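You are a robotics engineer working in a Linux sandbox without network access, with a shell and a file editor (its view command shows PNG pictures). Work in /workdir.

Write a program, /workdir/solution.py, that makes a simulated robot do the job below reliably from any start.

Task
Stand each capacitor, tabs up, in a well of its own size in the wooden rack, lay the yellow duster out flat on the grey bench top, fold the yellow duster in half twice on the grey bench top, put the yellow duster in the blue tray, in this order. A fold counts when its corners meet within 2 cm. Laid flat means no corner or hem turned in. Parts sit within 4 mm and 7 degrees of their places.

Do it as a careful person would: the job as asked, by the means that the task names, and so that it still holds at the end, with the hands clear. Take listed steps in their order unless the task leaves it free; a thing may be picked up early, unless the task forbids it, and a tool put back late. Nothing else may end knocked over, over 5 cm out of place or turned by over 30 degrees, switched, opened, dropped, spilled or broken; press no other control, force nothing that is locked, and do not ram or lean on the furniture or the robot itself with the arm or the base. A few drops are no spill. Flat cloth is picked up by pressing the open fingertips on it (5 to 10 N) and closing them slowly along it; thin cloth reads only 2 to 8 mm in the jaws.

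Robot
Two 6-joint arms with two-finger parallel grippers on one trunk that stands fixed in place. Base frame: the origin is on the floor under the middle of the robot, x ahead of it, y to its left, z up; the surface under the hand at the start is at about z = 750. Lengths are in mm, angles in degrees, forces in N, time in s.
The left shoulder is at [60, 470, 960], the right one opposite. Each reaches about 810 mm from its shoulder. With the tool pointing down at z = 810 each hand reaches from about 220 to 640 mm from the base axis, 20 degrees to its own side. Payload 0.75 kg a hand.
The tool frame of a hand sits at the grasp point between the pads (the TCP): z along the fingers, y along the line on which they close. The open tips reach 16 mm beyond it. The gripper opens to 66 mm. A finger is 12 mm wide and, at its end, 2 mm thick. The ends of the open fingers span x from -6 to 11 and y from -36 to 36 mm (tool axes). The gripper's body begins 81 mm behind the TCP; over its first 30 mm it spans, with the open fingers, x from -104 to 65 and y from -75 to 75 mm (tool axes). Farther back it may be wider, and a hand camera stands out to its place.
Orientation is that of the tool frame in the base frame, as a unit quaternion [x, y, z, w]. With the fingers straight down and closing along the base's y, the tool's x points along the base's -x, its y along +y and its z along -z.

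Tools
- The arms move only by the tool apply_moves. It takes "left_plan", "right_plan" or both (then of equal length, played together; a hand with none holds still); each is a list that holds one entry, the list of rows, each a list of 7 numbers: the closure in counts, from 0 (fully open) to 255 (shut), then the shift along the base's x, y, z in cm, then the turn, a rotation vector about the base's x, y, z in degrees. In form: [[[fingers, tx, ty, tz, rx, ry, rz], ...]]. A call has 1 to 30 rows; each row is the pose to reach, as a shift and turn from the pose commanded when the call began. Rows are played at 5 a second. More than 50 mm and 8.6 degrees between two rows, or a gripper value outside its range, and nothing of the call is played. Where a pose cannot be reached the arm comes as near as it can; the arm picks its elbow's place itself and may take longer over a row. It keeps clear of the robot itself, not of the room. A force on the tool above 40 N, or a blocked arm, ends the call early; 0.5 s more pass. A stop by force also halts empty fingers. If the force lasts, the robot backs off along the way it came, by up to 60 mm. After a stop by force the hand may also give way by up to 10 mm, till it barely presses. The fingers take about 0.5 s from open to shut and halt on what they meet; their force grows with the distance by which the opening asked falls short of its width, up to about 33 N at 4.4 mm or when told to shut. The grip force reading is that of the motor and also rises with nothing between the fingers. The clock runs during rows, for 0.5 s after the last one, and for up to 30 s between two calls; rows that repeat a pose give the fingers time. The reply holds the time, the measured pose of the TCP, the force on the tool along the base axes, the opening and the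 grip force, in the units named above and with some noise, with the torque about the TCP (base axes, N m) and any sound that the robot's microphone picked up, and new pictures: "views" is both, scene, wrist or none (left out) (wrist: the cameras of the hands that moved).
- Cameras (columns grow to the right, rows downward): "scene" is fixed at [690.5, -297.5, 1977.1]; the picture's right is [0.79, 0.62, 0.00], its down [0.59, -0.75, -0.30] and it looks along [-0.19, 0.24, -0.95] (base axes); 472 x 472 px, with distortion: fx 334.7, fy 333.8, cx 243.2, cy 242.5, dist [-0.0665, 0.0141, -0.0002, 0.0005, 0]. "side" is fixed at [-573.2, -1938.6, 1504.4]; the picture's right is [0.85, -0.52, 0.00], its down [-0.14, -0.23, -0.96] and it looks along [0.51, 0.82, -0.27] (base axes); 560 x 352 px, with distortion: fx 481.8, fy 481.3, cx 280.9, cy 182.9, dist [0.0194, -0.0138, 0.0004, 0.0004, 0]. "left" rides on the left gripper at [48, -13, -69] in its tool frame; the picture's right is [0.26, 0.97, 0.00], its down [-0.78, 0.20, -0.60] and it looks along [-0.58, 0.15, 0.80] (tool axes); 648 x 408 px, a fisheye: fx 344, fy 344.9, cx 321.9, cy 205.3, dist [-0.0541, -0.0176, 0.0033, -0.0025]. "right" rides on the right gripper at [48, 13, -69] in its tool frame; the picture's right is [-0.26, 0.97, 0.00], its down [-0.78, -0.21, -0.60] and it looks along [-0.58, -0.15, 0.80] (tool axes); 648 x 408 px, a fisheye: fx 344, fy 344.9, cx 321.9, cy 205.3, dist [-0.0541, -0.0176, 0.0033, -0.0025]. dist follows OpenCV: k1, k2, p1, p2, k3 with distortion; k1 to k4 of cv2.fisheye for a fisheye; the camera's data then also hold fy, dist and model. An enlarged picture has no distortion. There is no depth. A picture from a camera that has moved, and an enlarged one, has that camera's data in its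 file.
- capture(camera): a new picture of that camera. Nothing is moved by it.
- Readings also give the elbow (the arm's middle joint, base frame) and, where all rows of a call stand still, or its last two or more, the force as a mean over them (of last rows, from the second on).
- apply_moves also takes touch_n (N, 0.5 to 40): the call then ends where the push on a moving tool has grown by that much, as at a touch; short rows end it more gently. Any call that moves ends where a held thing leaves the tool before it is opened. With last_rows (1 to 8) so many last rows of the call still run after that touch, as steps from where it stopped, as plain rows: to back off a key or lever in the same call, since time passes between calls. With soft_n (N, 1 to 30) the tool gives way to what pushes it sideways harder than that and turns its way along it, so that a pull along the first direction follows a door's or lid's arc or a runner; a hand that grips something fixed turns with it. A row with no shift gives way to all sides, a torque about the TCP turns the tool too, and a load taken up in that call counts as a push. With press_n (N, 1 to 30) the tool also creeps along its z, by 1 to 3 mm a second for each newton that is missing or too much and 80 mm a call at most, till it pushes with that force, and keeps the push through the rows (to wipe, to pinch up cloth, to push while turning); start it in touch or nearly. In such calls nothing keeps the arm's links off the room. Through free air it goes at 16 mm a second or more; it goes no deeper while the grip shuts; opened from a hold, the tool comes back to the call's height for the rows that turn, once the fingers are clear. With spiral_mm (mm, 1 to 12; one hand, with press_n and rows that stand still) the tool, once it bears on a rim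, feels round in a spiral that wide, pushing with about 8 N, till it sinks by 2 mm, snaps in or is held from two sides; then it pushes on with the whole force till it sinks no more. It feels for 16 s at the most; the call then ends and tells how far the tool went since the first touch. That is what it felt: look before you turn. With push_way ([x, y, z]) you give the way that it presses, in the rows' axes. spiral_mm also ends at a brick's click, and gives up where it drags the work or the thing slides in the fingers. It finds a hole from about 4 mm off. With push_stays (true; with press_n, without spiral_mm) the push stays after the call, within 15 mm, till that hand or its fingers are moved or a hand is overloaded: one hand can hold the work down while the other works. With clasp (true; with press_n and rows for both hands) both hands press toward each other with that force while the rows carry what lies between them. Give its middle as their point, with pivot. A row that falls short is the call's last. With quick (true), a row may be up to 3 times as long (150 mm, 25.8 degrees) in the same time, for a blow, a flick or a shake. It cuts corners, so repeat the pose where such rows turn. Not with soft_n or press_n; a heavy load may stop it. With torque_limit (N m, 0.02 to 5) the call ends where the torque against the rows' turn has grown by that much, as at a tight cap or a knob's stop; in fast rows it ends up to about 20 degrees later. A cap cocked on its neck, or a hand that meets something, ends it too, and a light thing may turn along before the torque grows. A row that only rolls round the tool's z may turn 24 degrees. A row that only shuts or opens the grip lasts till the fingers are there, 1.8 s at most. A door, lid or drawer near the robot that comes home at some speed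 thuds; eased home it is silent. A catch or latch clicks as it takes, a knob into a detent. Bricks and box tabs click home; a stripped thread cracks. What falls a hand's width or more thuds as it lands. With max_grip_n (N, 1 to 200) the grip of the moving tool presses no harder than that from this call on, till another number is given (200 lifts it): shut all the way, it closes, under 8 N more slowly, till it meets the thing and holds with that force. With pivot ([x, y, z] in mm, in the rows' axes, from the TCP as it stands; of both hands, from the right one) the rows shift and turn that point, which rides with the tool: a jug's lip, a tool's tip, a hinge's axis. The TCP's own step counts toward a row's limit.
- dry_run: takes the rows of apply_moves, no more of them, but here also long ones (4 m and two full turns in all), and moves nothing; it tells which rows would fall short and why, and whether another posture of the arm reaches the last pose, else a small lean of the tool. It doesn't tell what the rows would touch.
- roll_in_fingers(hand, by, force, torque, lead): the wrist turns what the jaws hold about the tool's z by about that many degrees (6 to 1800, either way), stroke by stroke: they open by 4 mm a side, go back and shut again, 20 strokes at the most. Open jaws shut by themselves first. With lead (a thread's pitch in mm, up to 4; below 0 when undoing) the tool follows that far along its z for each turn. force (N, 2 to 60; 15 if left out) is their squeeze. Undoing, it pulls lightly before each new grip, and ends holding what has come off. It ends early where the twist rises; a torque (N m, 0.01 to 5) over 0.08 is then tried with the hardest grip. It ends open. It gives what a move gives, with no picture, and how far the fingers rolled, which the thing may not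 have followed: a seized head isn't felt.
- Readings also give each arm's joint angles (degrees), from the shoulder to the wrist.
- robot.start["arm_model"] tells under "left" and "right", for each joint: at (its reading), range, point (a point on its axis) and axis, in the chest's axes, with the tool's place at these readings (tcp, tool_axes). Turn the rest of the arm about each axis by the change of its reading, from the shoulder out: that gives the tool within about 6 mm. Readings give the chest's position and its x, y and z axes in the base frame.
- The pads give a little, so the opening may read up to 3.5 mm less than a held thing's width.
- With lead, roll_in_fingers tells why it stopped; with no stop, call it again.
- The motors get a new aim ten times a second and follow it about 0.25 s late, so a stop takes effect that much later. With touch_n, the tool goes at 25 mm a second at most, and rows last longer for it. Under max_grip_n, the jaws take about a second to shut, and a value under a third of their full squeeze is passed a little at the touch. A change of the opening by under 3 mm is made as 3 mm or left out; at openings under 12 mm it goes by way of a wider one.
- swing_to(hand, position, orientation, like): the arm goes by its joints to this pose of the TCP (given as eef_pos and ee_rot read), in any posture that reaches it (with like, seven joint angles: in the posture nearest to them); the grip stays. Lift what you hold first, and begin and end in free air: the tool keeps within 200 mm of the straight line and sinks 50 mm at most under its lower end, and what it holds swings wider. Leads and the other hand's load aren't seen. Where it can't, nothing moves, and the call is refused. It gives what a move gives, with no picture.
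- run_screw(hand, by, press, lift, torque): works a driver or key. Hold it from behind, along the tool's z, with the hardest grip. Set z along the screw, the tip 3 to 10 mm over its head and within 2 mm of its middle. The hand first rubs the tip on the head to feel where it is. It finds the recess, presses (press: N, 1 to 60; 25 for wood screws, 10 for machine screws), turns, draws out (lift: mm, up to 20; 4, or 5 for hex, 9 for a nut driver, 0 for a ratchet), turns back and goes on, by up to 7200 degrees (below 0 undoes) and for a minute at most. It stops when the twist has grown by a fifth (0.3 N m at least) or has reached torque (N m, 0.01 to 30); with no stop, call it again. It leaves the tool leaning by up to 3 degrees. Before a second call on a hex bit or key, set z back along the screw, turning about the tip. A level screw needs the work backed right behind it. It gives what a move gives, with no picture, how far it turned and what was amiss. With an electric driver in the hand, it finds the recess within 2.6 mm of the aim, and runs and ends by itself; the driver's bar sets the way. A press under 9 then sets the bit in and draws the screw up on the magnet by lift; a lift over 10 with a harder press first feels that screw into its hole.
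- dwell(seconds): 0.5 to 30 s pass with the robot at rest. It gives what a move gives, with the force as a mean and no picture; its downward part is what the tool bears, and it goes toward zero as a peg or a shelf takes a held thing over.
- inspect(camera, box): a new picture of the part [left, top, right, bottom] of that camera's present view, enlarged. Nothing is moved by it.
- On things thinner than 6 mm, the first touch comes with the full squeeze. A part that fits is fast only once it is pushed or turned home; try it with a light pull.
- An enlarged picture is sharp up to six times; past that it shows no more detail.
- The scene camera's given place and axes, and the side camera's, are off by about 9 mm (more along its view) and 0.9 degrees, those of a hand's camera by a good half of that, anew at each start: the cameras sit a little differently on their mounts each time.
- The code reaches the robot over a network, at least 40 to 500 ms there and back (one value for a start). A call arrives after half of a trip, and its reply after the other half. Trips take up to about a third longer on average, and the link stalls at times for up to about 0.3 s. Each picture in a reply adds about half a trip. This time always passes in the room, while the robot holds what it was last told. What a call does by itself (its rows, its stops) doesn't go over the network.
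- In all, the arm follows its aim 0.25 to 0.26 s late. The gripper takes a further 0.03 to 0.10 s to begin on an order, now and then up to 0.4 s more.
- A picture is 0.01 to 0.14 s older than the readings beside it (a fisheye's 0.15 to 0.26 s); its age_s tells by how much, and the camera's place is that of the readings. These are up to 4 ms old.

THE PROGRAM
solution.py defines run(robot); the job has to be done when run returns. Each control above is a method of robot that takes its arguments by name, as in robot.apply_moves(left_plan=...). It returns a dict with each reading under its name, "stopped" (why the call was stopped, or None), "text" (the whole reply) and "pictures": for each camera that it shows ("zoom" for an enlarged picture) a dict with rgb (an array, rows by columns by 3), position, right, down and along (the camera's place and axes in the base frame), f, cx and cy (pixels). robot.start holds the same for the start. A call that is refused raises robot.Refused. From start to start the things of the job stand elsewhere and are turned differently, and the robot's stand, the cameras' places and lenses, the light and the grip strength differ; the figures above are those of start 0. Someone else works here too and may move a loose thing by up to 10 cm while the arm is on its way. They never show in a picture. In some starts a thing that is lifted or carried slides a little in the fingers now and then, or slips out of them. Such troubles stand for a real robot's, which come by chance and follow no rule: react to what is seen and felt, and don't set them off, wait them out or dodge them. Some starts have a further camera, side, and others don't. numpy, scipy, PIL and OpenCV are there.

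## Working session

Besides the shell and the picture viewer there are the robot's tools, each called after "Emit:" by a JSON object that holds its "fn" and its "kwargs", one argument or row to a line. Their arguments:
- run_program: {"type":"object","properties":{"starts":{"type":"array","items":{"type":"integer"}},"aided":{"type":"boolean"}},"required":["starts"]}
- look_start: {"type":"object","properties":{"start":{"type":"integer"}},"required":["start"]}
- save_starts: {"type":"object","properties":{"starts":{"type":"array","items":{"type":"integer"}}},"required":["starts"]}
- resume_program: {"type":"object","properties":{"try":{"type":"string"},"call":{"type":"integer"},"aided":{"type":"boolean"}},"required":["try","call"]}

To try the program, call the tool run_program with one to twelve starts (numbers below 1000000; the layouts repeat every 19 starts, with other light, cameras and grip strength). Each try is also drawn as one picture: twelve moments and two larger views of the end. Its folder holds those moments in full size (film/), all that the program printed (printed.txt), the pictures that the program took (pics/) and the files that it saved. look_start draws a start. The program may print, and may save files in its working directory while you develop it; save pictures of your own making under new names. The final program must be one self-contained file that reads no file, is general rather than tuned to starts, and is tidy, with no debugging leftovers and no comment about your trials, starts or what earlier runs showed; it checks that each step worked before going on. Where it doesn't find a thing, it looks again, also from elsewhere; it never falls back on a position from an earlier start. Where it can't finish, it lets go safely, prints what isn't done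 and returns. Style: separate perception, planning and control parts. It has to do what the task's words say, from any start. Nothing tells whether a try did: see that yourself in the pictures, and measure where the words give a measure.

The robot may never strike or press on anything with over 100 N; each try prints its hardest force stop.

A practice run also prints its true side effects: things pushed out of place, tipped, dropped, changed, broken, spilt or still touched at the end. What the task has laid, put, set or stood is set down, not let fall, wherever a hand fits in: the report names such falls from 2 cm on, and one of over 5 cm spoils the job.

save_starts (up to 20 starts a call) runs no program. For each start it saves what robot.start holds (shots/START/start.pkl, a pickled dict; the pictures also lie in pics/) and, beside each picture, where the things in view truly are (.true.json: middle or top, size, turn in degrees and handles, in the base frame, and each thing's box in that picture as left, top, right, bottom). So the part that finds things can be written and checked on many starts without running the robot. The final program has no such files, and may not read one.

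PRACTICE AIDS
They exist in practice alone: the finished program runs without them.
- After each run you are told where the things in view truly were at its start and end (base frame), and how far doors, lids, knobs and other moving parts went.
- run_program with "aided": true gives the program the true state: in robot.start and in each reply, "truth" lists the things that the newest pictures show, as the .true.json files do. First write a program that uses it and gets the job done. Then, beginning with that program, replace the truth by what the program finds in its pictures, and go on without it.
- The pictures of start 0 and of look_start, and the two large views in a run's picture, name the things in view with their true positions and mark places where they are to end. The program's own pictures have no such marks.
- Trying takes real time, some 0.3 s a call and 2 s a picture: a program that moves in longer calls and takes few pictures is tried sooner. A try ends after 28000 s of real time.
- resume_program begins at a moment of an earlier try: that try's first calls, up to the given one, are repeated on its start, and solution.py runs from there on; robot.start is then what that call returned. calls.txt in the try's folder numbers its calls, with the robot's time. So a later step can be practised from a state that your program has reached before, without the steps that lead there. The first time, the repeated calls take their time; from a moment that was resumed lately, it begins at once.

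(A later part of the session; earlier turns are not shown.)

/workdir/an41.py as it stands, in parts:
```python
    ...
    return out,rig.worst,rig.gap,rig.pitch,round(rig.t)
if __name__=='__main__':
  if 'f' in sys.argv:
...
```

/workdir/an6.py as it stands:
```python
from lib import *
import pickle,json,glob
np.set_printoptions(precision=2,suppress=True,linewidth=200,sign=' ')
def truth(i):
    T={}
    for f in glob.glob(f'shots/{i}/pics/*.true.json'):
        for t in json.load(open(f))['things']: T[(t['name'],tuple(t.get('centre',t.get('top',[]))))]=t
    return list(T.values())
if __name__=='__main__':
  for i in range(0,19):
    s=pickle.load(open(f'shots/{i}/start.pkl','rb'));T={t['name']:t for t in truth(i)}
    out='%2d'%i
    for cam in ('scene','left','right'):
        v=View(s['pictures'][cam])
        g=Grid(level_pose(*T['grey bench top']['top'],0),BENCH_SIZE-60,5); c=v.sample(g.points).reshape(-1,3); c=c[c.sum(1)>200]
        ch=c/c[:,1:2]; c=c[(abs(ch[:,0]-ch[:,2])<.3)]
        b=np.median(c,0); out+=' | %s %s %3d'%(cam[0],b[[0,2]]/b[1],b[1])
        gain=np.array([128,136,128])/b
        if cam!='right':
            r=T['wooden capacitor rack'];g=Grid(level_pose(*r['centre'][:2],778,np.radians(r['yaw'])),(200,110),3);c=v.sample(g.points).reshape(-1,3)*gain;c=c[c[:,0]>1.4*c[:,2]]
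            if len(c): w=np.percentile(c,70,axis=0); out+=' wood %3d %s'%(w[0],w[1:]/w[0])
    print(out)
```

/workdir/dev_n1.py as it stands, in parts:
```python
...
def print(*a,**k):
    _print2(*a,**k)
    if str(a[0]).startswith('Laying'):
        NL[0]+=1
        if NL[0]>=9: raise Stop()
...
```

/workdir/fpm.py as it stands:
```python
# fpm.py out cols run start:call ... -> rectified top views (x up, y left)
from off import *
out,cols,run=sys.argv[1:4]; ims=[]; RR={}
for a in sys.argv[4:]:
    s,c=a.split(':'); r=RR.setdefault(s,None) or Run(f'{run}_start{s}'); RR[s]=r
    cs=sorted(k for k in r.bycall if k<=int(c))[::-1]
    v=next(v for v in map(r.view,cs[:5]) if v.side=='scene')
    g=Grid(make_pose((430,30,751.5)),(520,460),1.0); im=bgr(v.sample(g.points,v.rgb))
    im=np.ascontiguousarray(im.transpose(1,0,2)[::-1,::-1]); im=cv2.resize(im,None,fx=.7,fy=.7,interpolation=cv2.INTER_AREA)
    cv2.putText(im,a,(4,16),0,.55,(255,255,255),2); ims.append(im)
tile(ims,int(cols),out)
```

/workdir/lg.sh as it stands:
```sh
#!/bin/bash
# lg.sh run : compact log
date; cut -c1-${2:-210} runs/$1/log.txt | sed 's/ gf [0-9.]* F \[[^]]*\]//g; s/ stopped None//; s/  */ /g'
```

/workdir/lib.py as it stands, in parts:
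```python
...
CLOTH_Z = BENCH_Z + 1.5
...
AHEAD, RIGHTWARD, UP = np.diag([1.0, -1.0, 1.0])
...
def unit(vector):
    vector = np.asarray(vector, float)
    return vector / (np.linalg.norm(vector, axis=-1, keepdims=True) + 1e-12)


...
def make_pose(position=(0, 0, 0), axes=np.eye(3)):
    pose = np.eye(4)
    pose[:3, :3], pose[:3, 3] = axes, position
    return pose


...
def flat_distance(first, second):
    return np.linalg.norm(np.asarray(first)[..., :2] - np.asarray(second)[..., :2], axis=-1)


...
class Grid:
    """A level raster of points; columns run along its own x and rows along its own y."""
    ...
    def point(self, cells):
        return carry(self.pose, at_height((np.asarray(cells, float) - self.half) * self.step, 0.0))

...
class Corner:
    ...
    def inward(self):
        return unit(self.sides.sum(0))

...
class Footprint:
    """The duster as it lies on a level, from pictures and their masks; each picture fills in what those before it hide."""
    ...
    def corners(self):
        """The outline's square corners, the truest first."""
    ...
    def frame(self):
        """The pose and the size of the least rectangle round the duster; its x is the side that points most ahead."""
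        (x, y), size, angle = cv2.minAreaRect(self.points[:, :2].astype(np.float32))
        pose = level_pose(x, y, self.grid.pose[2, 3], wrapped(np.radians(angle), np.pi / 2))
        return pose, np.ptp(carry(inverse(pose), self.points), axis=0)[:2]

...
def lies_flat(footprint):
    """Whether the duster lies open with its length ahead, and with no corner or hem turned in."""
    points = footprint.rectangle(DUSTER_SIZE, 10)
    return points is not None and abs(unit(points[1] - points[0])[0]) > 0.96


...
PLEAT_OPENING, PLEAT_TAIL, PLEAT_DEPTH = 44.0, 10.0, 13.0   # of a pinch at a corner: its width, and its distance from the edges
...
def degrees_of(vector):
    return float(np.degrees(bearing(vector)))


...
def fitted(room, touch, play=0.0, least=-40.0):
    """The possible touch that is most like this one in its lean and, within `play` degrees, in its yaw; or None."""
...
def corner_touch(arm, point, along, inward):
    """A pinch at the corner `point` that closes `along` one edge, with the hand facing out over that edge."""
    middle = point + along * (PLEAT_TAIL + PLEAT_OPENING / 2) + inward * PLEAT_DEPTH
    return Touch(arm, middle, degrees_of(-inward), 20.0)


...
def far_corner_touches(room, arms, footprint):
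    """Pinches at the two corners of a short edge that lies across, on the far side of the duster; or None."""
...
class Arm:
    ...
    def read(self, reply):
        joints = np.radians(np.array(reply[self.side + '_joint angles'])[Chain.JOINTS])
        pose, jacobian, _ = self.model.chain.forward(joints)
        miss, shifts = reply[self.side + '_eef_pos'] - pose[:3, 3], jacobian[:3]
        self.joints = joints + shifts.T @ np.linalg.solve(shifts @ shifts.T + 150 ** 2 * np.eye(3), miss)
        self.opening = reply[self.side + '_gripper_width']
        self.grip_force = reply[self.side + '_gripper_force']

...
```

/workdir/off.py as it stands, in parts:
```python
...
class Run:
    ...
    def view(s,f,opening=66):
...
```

```bash
cd /workdir; cat > an97.py <<'E'
import re,numpy as np,glob
# keeper pinches: distance holder->touch and outcome
out=[]
for s in (27,29,30,35,36,37,34,31,20,23,32):
    L=open(f'runs/121_start{s}/log.txt').read().split('\n')
    for i,l in enumerate(L):
        if l.lstrip().startswith('# hang'):
            j=max(k for k in range(i) if 'pinch_up' in L[k]); 
            m=re.findall(r'[LR]\[([-\d, ]+)\]',L[j]); p=[np.array(eval(x)) for x in m[:2]]
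            k=min((k for k in range(i,len(L)) if 'lies_flat' in L[k]),default=None)
            if k is None: continue
            c=[L[q].split()[2] for q in range(i,k) if 'look_at_duster' in L[q]]
            z=re.search(r'z (\[[^]]*\])',l).group(1)
            print(s,'dist %.0f'%np.linalg.norm((p[0]-p[1])[:2]),z,L[k].split()[-1],c)
            if L[k].split()[-1]=='False': out.append(f'{s}:{c[-1]}')
print(' '.join(out))
E
python3 an97.py; python3 fpm.py v/a.png 5 121 $(python3 an97.py | tail -1); grep -n "resting_pose" src/*.py
```

```text
27 dist 198 [769, 775, 1156, 1146] True ['383', '391']
29 dist 176 [1151, 1142, 765, 788] True ['302', '310']
30 dist 176 [1149, 1143, 777, 798] True ['285', '293']
30 dist 157 [1155, 1112, 794, 797] False ['595', '603']
35 dist 173 [842, 781, 1140, 1151] False ['274', '282']
35 dist 180 [763, 808, 1146, 1148] False ['363', '371']
35 dist 193 [786, 785, 1154, 1140] True ['394', '402']
36 dist 201 [773, 807, 1150, 1144] False ['405', '413']
36 dist 172 [763, 775, 1144, 1137] False ['565', '573']
37 dist 184 [1141, 1146, 768, 783] False ['296', '304']
37 dist 199 [762, 831, 1146, 1138] False ['404', '412']
37 dist 192 [761, 809, 1163, 1135] False ['507', '515']
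34 dist 270 [1151, 903, 882, 1142] False ['330', '338']
31 dist 182 [1152, 1138, 761, 779] True ['386', '394']
20 dist 268 [1143, 879, 902, 1142] False ['346', '354']
20 dist 175 [1125, 1126, 792, 798] True ['473', '481']
23 dist 160 [772, 792, 1153, 1142] True ['398', '406']
32 dist 200 [752, 788, 1145, 1139] False ['400', '408']
32 dist 188 [777, 799, 1154, 1144] True ['489', '497']
30:603 35:282 35:371 36:413 36:573 37:304 37:412 37:515 34:338 20:354 32:408
src/g_planning.py:158:def resting_pose(side):
src/g_planning.py:338:            if route is not None and swing_route(room, model, resting_pose('left'), grip) is not None:
src/j_survey.py:80:    rig.move({arm: [resting_pose(arm.side)] for arm in rig.arms})
src/j_survey.py:86:            rig.go(rig.left, lifted(rig.left.pose, max(0.0, 960 - rig.left.position[2])), resting_pose('left'))
src/j_survey.py:98:    rig.go(rig.right, resting_pose('right'))
src/k_racking.py:40:    travel(rig, room, arm, resting_pose('left'))
src/k_racking.py:170:    swing(resting_pose('left'))
src/k_racking.py:184:        swing(resting_pose('left'))
src/l_spreading.py:56:    go_empty(rig, {arm: resting_pose(arm.side) for arm in arms or rig.arms})
```

View /workdir/v/a.png

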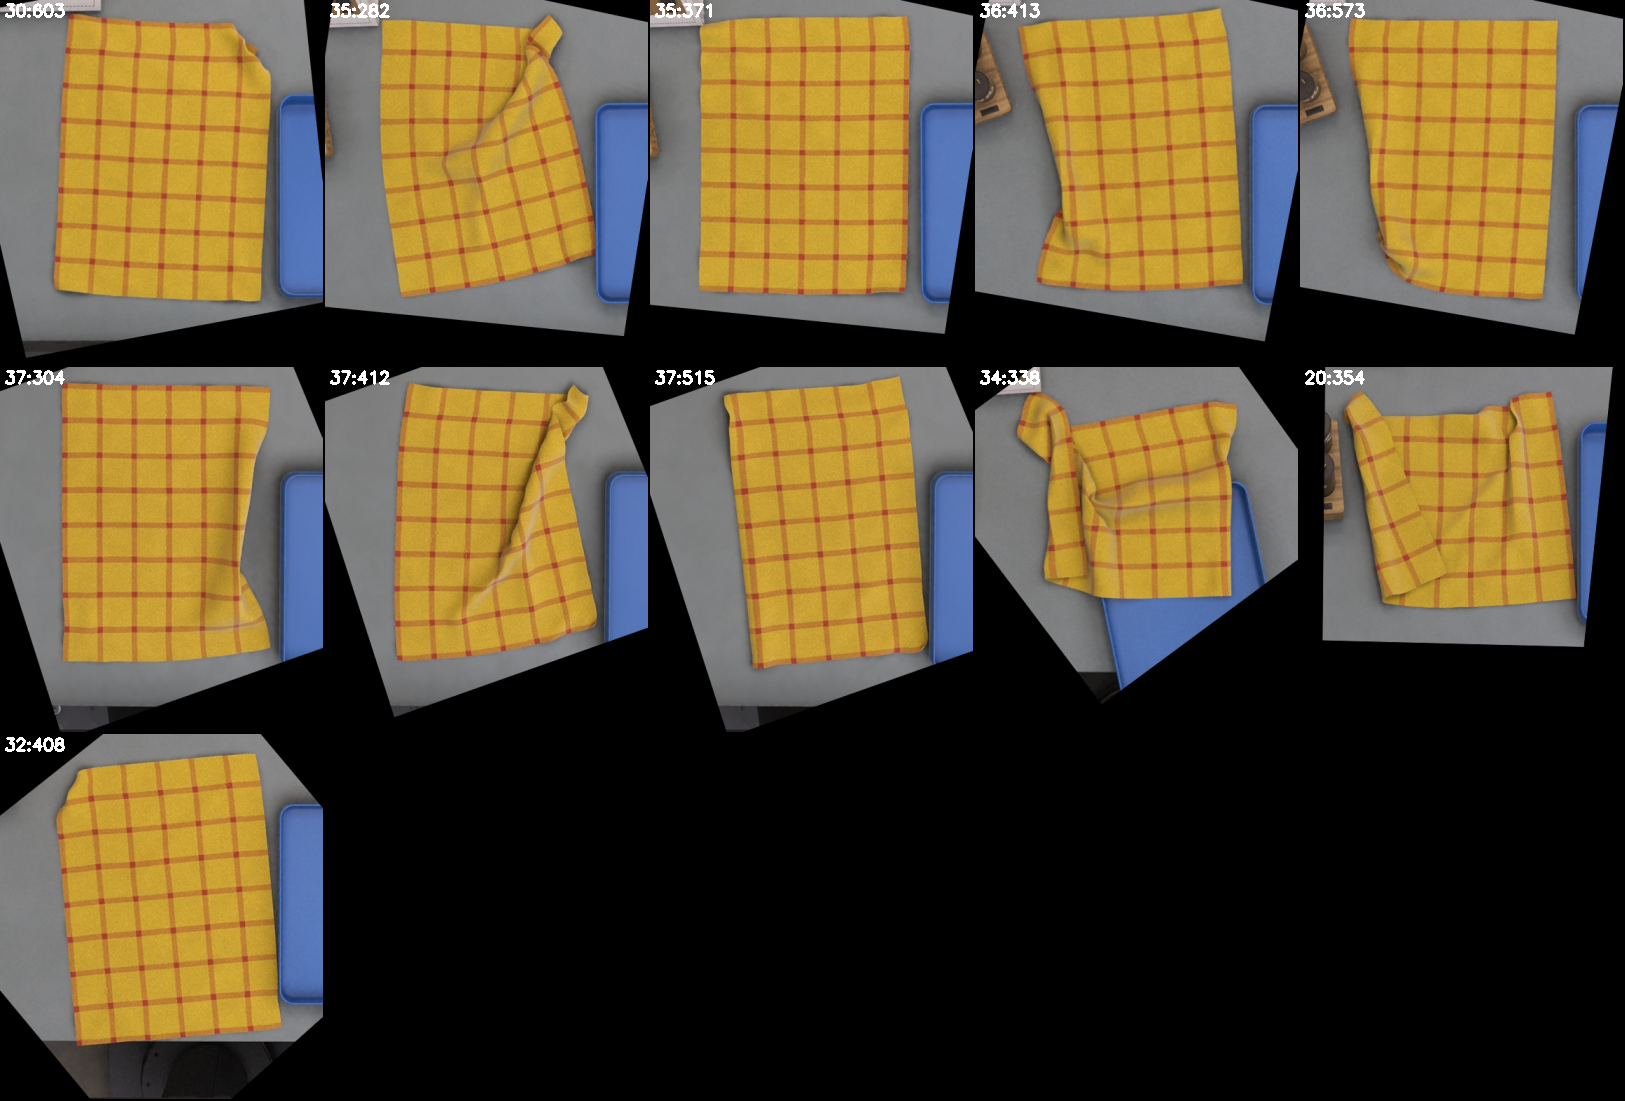

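```bash
cd /workdir; cat > an98.py <<'E'
from off import *
def fpof(r,c,level=CLOTH_Z):
    v=r.view(c); p=np.array([[230,-160,level],[700,230,level]])
    return Footprint([(v,v.hidden)],Grid(make_pose((460,30,level)),(540,460),1.0))
if __name__=='__main__':
  for s,c in ((36,413),(37,304),(35,371),(37,515),(32,408),(30,603),(36,573)):
    r=Run(f'121_start{s}'); fp=fpof(r,c); print(s,c,'frame',fp.frame()[1],'flat',lies_flat(fp))
    cs=fp.corners()
    for k in cs: print('   ',k.point[:2].round(),'like %.2f blunt %.1f'%(k.likeness,k.blunt),'inward',k.inward[:2])
    print('   ',far_corner_touches(r.room,r.rig.arms,fp) is not None)
    for left,right in itertools.permutations([k for k in cs if k.true],2):
        along = unit(right.point - left.point); inward = np.cross(along, UP)
        if inward[0]<-0.6:
            t=[fitted(r.room, replace(corner_touch(arm, corner.point, way, inward), yaw=degrees_of(-inward) - 12 * arm.sign,lean=32.0, slide=way * PLEAT_OPENING / 2), 24) for arm, corner, way in zip(r.rig.arms, (left, right), (along, -along))]
            print('    pair',flat_distance(left.point, right.point).round(),left.inward @ unit(inward + along), right.inward @ unit(inward - along),[x and (x.point.round(),round(x.yaw),x.lean) for x in t])
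E
python3 an98.py; sed -n 28,60p src/k_racking.py; sed -n 160,190p src/k_racking.py; grep -n "def find_tray" -A28 src/c_perception.py; for s in 21 27 29 30 35 36 37 34 31 20 23 32; do cut -c1-50 runs/121_start$s/pics/000_scene.json; echo; done
```

```text
36 413 frame [ 395.37  297.32] flat False
    [ 286. -122.] like 0.94 blunt 1.4 inward [ 0.67  0.74]
    [677. -89.] like 0.91 blunt 0.6 inward [-0.83  0.55]
    [ 651.  198.] like 0.85 blunt 0.8 inward [-0.57 -0.82]
    [ 287.  174.] like 0.83 blunt 3.1 inward [ 0.57 -0.82]
    False
    pair 486.0 0.5161151897142581 0.7837687087303384 [None, (array([301., -91., 752.]), -37, np.float64(32.0))]
    pair 288.0 0.9963762360329813 0.9939594947628325 [(array([ 641.,  165.,  752.]), 17, np.float64(41.0)), None]
    pair 296.0 0.16672093746588088 0.05512419625118983 [(array([ 274.,  142.,  752.]), -12, np.float64(11.0)), (array([273., -90., 752.]), 12, np.float64(11.0))]
37 304 frame [ 397.  297.] flat False
    [ 271.  170.] like 0.94 blunt 1.1 inward [ 0.71 -0.7 ]
    [ 668.  171.] like 0.92 blunt 1.2 inward [-0.74 -0.67]
    [ 661. -125.] like 0.88 blunt 0.9 inward [-0.67  0.74]
    [ 289. -126.] like 0.59 blunt 2.1 inward [ 0.58  0.82]
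    True
    pair 489.0 0.7937146344868835 0.560019642251542 [(array([ 288.,  140.,  752.]), 41, np.float64(23.0)), (array([ 627., -116.,  752.]), 65, np.float64(32.0))]
    pair 296.0 0.9996674035255078 0.9995529708158102 [(array([ 654.,  139.,  752.]), -13, np.float64(41.0)), (array([649., -93., 752.]), 19, np.float64(41.0))]
35 371 frame [ 397.  300.] flat False
    [ 666. -107.] like 0.94 blunt 1.0 inward [-0.73  0.68]
    [ 276.  190.] like 0.90 blunt 2.0 inward [ 0.68 -0.74]
    [ 274. -104.] like 0.83 blunt 2.1 inward [ 0.72  0.69]
    [ 653.  191.] like 0.61 blunt 3.1 inward [-0.58 -0.81]
    True
    pair 490.0 0.8191255318924853 0.6313769556874725 [(array([ 294.,  160.,  752.]), 41, np.float64(26.0)), (array([632., -98., 752.]), 65, np.float64(35.0))]
    pair 294.0 0.03286990800371224 -0.017213532938928654 [(array([ 263.,  158.,  752.]), -12, np.float64(2.0)), (array([261., -72., 752.]), 12, np.float64(-1.0))]
    pair 298.0 0.9926219588712137 0.9999338192236892 [(array([ 641.,  158.,  752.]), 14, np.float64(44.0)), (array([651., -75., 752.]), 22, np.float64(44.0))]
    pair 480.0 0.4764050053563243 0.7735513469263424 [None, (array([291., -74., 752.]), -40, np.float64(23.0))]
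37 515 frame [ 395.22  260.43] flat False
    [676. -96.] like 0.93 blunt 1.0 inward [-0.82  0.58]
    [ 258.  113.] like 0.41 blunt 3.6 inward [ 0.8 -0.6]
    [ 650.  159.] like 0.35 blunt 4.7 inward [-0.53 -0.85]
    False
32 408 frame [ 396.67  298.18] flat False
    [ 663. -104.] like 0.95 blunt 2.1 inward [-0.8   0.61]
    [ 244.  150.] like 0.92 blunt 1.0 inward [ 0.77 -0.64]
    [ 271. -142.] like 0.91 blunt 2.1 inward [ 0.6  0.8]
    False
    pair 293.0 0.004185560197992424 0.043553912886613685 [(array([ 234.,  117.,  752.]), -7, np.float64(-19.0)), (array([ 255., -112.,  752.]), 17, np.float64(-13.0))]
30 603 frame [ 400.29  298.57] flat False
    [ 259. -110.] like 0.93 blunt 2.5 inward [ 0.77  0.64]
    [ 277.  183.] like 0.92 blunt 2.1 inward [ 0.66 -0.75]
    [ 673.  161.] like 0.88 blunt 3.1 inward [-0.79 -0.61]
    False
    pair 294.0 0.00403418969985492 -0.02741428096365821 [(array([ 262.,  152.,  752.]), -16, np.float64(-1.0)), (array([248., -78., 752.]), 8, np.float64(-13.0))]
36 573 frame [ 397.28  297.89] flat False
    [263. -85.] like 0.95 blunt 1.8 inward [ 0.76  0.65]
    [ 659. -108.] like 0.94 blunt 1.1 inward [-0.65  0.76]
    [ 664.  187.] like 0.85 blunt 1.5 inward [-0.77 -0.64]
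    True
    pair 295.0 0.9974085695964618 0.9980961848355433 [(array([ 650.,  156.,  752.]), -13, np.float64(32.0)), (array([647., -76., 752.]), 19, np.float64(44.0))]
    views = [rig.overview(circle(185, 16)[0] + (room.front + ahead, room.wall - back, BENCH_Z + 40))
             for ahead, back in itertools.product((110, 350), (150, 390))]
    return [(view, hidden_by_arms(rig, view)) for view in views]


def scout(rig, room, turn_number):
    """Looks for the rack and all capacitors anew; each turn looks from somewhat other places."""
    arm, pictures = rig.left, []
    arm.closure = 0.0
    for pose in scouting_poses(room, arm.model, 35 * min(turn_number, 1) * heading(2.4 * turn_number)):
        travel(rig, room, arm, pose)
        pictures.append(hand_view(rig, arm))
    travel(rig, room, arm, resting_pose('left'))
    follow_furniture(rig, room, rig.overview())
    room.capacitors = list_capacitors(room, pictures + scene_tiles(rig, room))


def sight_standing(rig, arm, capacitor):
    """Looks at a capacitor from just above it; gives its foot, or None if it isn't there."""
    view, hidden = hand_view(rig, arm)
    found = CapacitorSearch([(view, hidden)]).standing(make_pose(capacitor.foot), (110, 110), (capacitor.kind,), step=1.0)
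    near = [each for score, each in found if score > 0.3 and flat_distance(each.foot, capacitor.foot) < 8]
    return fit_standing(view, near[0], hidden) if near else None


def holds(arm, kind):
    return -4.5 < arm.opening - 2 * kind.radius < 2.5 and arm.grip_force > 8


def take_capacitor(rig, room, capacitor, lean, yaw):
    """Grips an upright capacitor; gives the hold."""
    arm, kind = rig.left, capacitor.kind
    held = upright_hold(kind, lean)


def shift_capacitor(rig, room, capacitor, grip, route):
    """Takes a capacitor that has fallen over, or stands awkwardly, to a free spot on the bench."""
    arm = rig.left

    def swing(pose):
        rig.go(arm, *(swing_route(room, arm.model, arm.pose, pose) or route_over(room, arm.pose, pose, hand_points(arm.opening))), spin=50)

    arm.closure = closure_for(2 * capacitor.kind.radius + GRIP_ROOM)
    swing(resting_pose('left'))
    swing(lifted(grip, 50))
    try:
        rig.go(arm, grip, speed=60, free=False)
        rig.grip({arm: 0.0}, rows=4)
        if not holds(arm, capacitor.kind):
            raise Trouble(f'the fingers missed the {capacitor.kind.name} capacitor')
        rig.go(arm, lifted(grip, WELL_DEPTH + 5), speed=30, free=False)
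        rig.go(arm, *route[:-1], lifted(route[-1], 15), speed=120, spin=45, free=False)
        rig.go(arm, route[-1], speed=25, free=False)
        capacitor.well, capacitor.pose = None, route[-1] @ inverse(grip) @ capacitor.pose
        let_go(rig, capacitor)
    finally:
        back_off(rig, arm)
        swing(resting_pose('left'))


def work_through(rig, room):
    """Seats capacitors till one has to be shifted first; if the hand doesn't get at that one, it shifts those round it."""
    model = rig.left.model
    while room.loose_capacitors():
239:def find_tray(view, guess, span, turns):
240-    """The pose of the middle of the tray's rim, or None."""
241-    grid = Grid(np.eye(4), TRAY_SIZE + 40, 4)
242-    weights = np.where(within(grid.local, TRAY_SIZE), 1.0, -1.0)
243-    evidence = (2 * ramp(blueness(view.rgb), 0.12, 0.25) - 1) * (1 - cloth_colour(view.rgb))
244-    score, pose = best_match(view, evidence, (grid, weights), guess, span, np.radians(np.arange(-turns, turns + 1, 4)))
245-    if score < 0.15:
246-        return None
247-    points, tangents, outwards = outline(box_corners(TRAY_SIZE), 6, 25)
248-    for reach in (12, 6, 3):
249-        world, axes = carry(pose, points), pose[:3, :3].T
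250-        edges = snap_to_edges(view, world, tangents @ axes, outwards @ axes, reach,
251-                              lambda inner, outer: blueness(inner) - blueness(outer), 0.08)
252-        if edges.found.sum() < 30:
253-            return None
254-        # A wall that faces the camera hides the rim's outer edge, and ends at its own foot.
255-        facing = np.sum(outwards @ axes * (view.position - world), 1) > 0
256-        seen = points - np.outer(facing, TRAY_SIZE[2] * UP)
257-        fit = least_squares(lambda x: np.r_[edges.misses(view, carry(pose @ level_pose(x[0], x[1], 0, x[2] / 100),
258-                                                                      seen + x[3] * outwards)), 0.5 * x[3], 0.01 * x],
259-                            np.zeros(4), loss='cauchy', f_scale=0.7)
260-        pose = pose @ level_pose(fit.x[0], fit.x[1], 0, fit.x[2] / 100)
261-    return pose
262-
263-
264-def find_card(view, bench):
265-    """The pose of the middle of the instruction card's front foot, or None."""
266-    level = view.rgb.mean(-1)
267-    paper = ramp(level, 145, 180) * ramp(-np.ptp(view.rgb, axis=-1) / (level + 1), -0.25, -0.17)
{"position": [-60.1, 430.9, 2291.6], "right": [-0.

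{"position": [896.6, 2.1, 1960.0], "right": [0.257

{"position": [760.2, 287.2, 2014.6], "right": [-0.

{"position": [65.3, 70.6, 1958.3], "right": [0.171

{"position": [410.0, -250.1, 2005.0], "right": [0.

{"position": [486.3, 35.8, 2030.5], "right": [0.98

{"position": [753.7, 175.8, 2016.9], "right": [-0.

{"position": [429.8, 50.0, 2069.5], "right": [0.60

{"position": [837.9, 276.5, 2010.0], "right": [-0.

{"position": [-82.5, 170.4, 2293.4], "right": [-0.

{"position": [179.3, -110.3, 2013.0], "right": [0.

{"position": [595.2, -107.8, 2037.1], "right": [0.
```

```bash
cd /workdir; ./lg.sh 121_start37 220 | grep -B9 -A3 "pinch_up TROUBLE the duster" | cut -c1-200; ./lg.sh 121_start36 220 | grep -B5 -A6 "t 1030.2" | cut -c1-200;  ./lg.sh 121_start35 220 | grep -A6 "far_corner_touches.*left"; sed -n '305,322p' runs/121_start37/calls.txt; sed -n '574,588p' runs/121_start36/calls.txt; python3 fpm.py v/a.png 4 121 37:304 37:322 36:573 36:595
```

```text
 follow_furniture call 303 t 521.5 ([402, -254], [559, 441])
 look_at_duster call 304 t 521.5 area 108.0 frame [397, 297] [271, 170]/0.94/1 [667, 171]/0.94/1 [661, -125]/0.88/1 [289, -126]/0.59/2 truth [[668, 172, 752], [662, -125, 751], [290, -126, 751], [271,
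 overhang call 304 t 521.5 -70
 lay_away call 304 t 521.5 L[258, 498, 1025] 40.3 R[280, -440, 1006] 39.7
 lies_flat call 304 t 521.5 False
 far_corner_touches call 304 t 521.5 ['left [653, 139] yaw -13 lean 41', 'right [649, -93] yaw 19 lean 41']
 drift [ 5. 1. 0.] cost 0.012
 drift [ 0. 0. 0.] cost 0.026
 aim call 307 t 526.6 (True, ['left [658, 140] yaw -13 lean 41', 'right [649, -93] yaw 19 lean 41'])
 pinch_up TROUBLE the duster is not in the fingers call 313 t 541.9
Taking the duster up anew: the duster is not in the fingers.
 release call 319 t 560.1 
 put_down call 319 t 560.1 L[258, 501, 1024] 66.0 R[297, -73, 821] 30.4
 lies_flat call 573 t 1007.8 False
 far_corner_touches call 573 t 1007.8 ['left [651, 155] yaw -13 lean 32', 'right [647, -76] yaw 19 lean 44']
 drift [ 3. 0. 0.] cost 0.011
 drift [ 1. 0. 0.] cost 0.012
 aim call 576 t 1013.0 (True, ['left [654, 155] yaw -13 lean 32', 'right [648, -76] yaw 19 lean 44'])
 pinch_up TROUBLE the duster is not in the fingers call 584 t 1030.2
Taking the duster up anew: the duster is not in the fingers.
 release call 590 t 1047.6 
 put_down call 590 t 1047.6 L[300, 140, 821] 30.0 R[279, -439, 1007] 66.0
 follow_furniture call 592 t 1051.0 ([400, -245], [554, 335])
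 look_at_duster call 593 t 1051.0 area 27.5 frame [264, 171] [487, 90]/0.26/1 [234, 162]/-0.08/1 truth [[455, 18, 767], [422, -25, 751], [425, 66, 762], [281, 152, 751]] spread 226
 lies_flat call 593 t 1051.0 False
 far_corner_touches call 371 t 640.3 ['left [641, 159] yaw 14 lean 41', 'right [651, -75] yaw 22 lean 44']
 drift [ 6. 3. 0.] cost 0.039
 drift [ 2. 0. 0.] cost 0.017
 aim call 374 t 646.0 (True, ['left [647, 162] yaw 14 lean 41', 'right [653, -75] yaw 22 lean 44'])
 pinch_up call 380 t 661.5 L[653, 141, 773] 2.4 R[656, -52, 768] 2.4
 raise_edge call 381 t 667.4 L[266, 135, 1153] 2.4 R[267, -58, 1151] 2.4
 * raise_edge call 382 [[233, -100, 783], [283, 187, 787], [281, 134, 1154], [276, -71, 1138]] L[266, 135, 1153] 2.4 R[267, -58, 1151] 2.4
305 526.6 s apply_moves
306 526.7 s capture
307 526.9 s capture
308 529.0 s apply_moves
309 530.4 s apply_moves
310 537.4 s apply_moves
311 539.1 s apply_moves
312 540.5 s apply_moves
313 541.9 s apply_moves
314 543.5 s apply_moves
315 548.3 s apply_moves
316 552.8 s apply_moves
317 557.3 s apply_moves
318 558.3 s apply_moves
319 560.1 s apply_moves
320 563.6 s apply_moves
321 563.6 s capture
322 563.9 s inspect
574 1013.0 s apply_moves
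575 1013.1 s capture
576 1013.2 s capture
577 1015.6 s apply_moves
578 1017.0 s apply_moves
579 1024.1 s apply_moves
580 1025.3 s apply_moves
581 1027.1 s apply_moves
582 1027.8 s swing_to
583 1028.6 s swing_to
584 1030.2 s apply_moves
585 1031.4 s apply_moves
586 1036.1 s apply_moves
587 1040.6 s apply_moves
588 1044.8 s apply_moves
```

View /workdir/v/a.png

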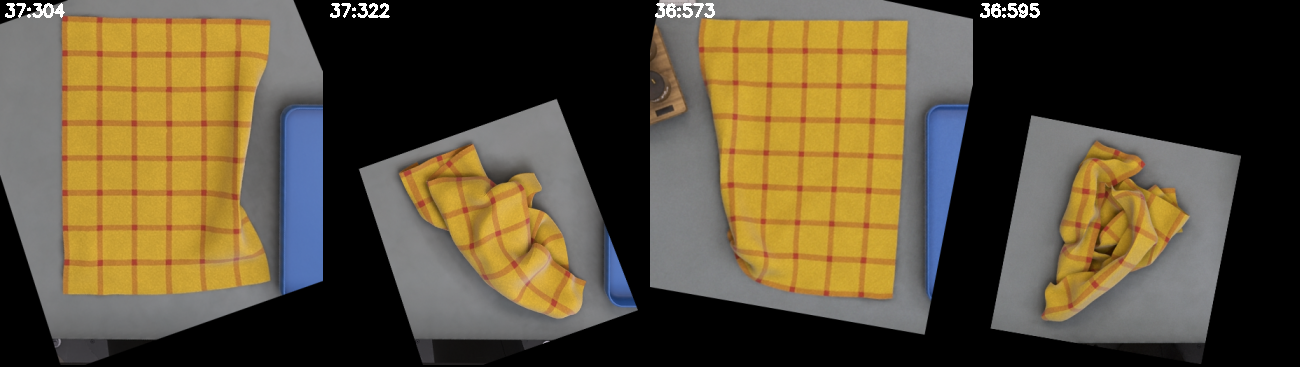

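```bash
cd /workdir; cat > an99.py <<'E'
import re,sys
out=[]
for run,ss in (('121',(27,29,30,35,36,37,34,31,20,23,32)),):
  for s in ss:
    L=open(f'runs/{run}_start{s}/log.txt').read().split('\n')
    for i,l in enumerate(L):
        if 'pinch_apex call' in l and re.search(r"\('(left|right)', 'keeper', '(left|right)'\)",l):
            a,b=re.search(r"\('(left|right)', 'keeper', '(left|right)'\)",l).groups()
            if a==b: continue
            j=max(k for k in range(i) if 'look_at_duster' in L[k]); c=int(L[j].split()[2])
            k=min((k for k in range(i,len(L)) if 'lies_flat' in L[k]),default=None)
            print(s,c,'keeper',b,k and L[k].split()[-1], k and L[k].split()[2],file=sys.stderr); out.append(f'{s}:{c-2}')
print(' '.join(out))
E
python3 fpm.py v/a.png 6 121 $(python3 an99.py)
```

```text
27 359 keeper left True 391
29 278 keeper left True 310
30 261 keeper left True 293
30 569 keeper right False 603
35 250 keeper right False 282
35 339 keeper right False 371
36 381 keeper left False 413
36 538 keeper right False 573
37 272 keeper left False 304
37 380 keeper right False 412
37 482 keeper left False 515
37 614 keeper left None None
34 306 keeper left False 338
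31 362 keeper right True 394
20 322 keeper left False 354
20 449 keeper left True 481
23 374 keeper right True 406
32 376 keeper left False 408
32 465 keeper left True 497
```

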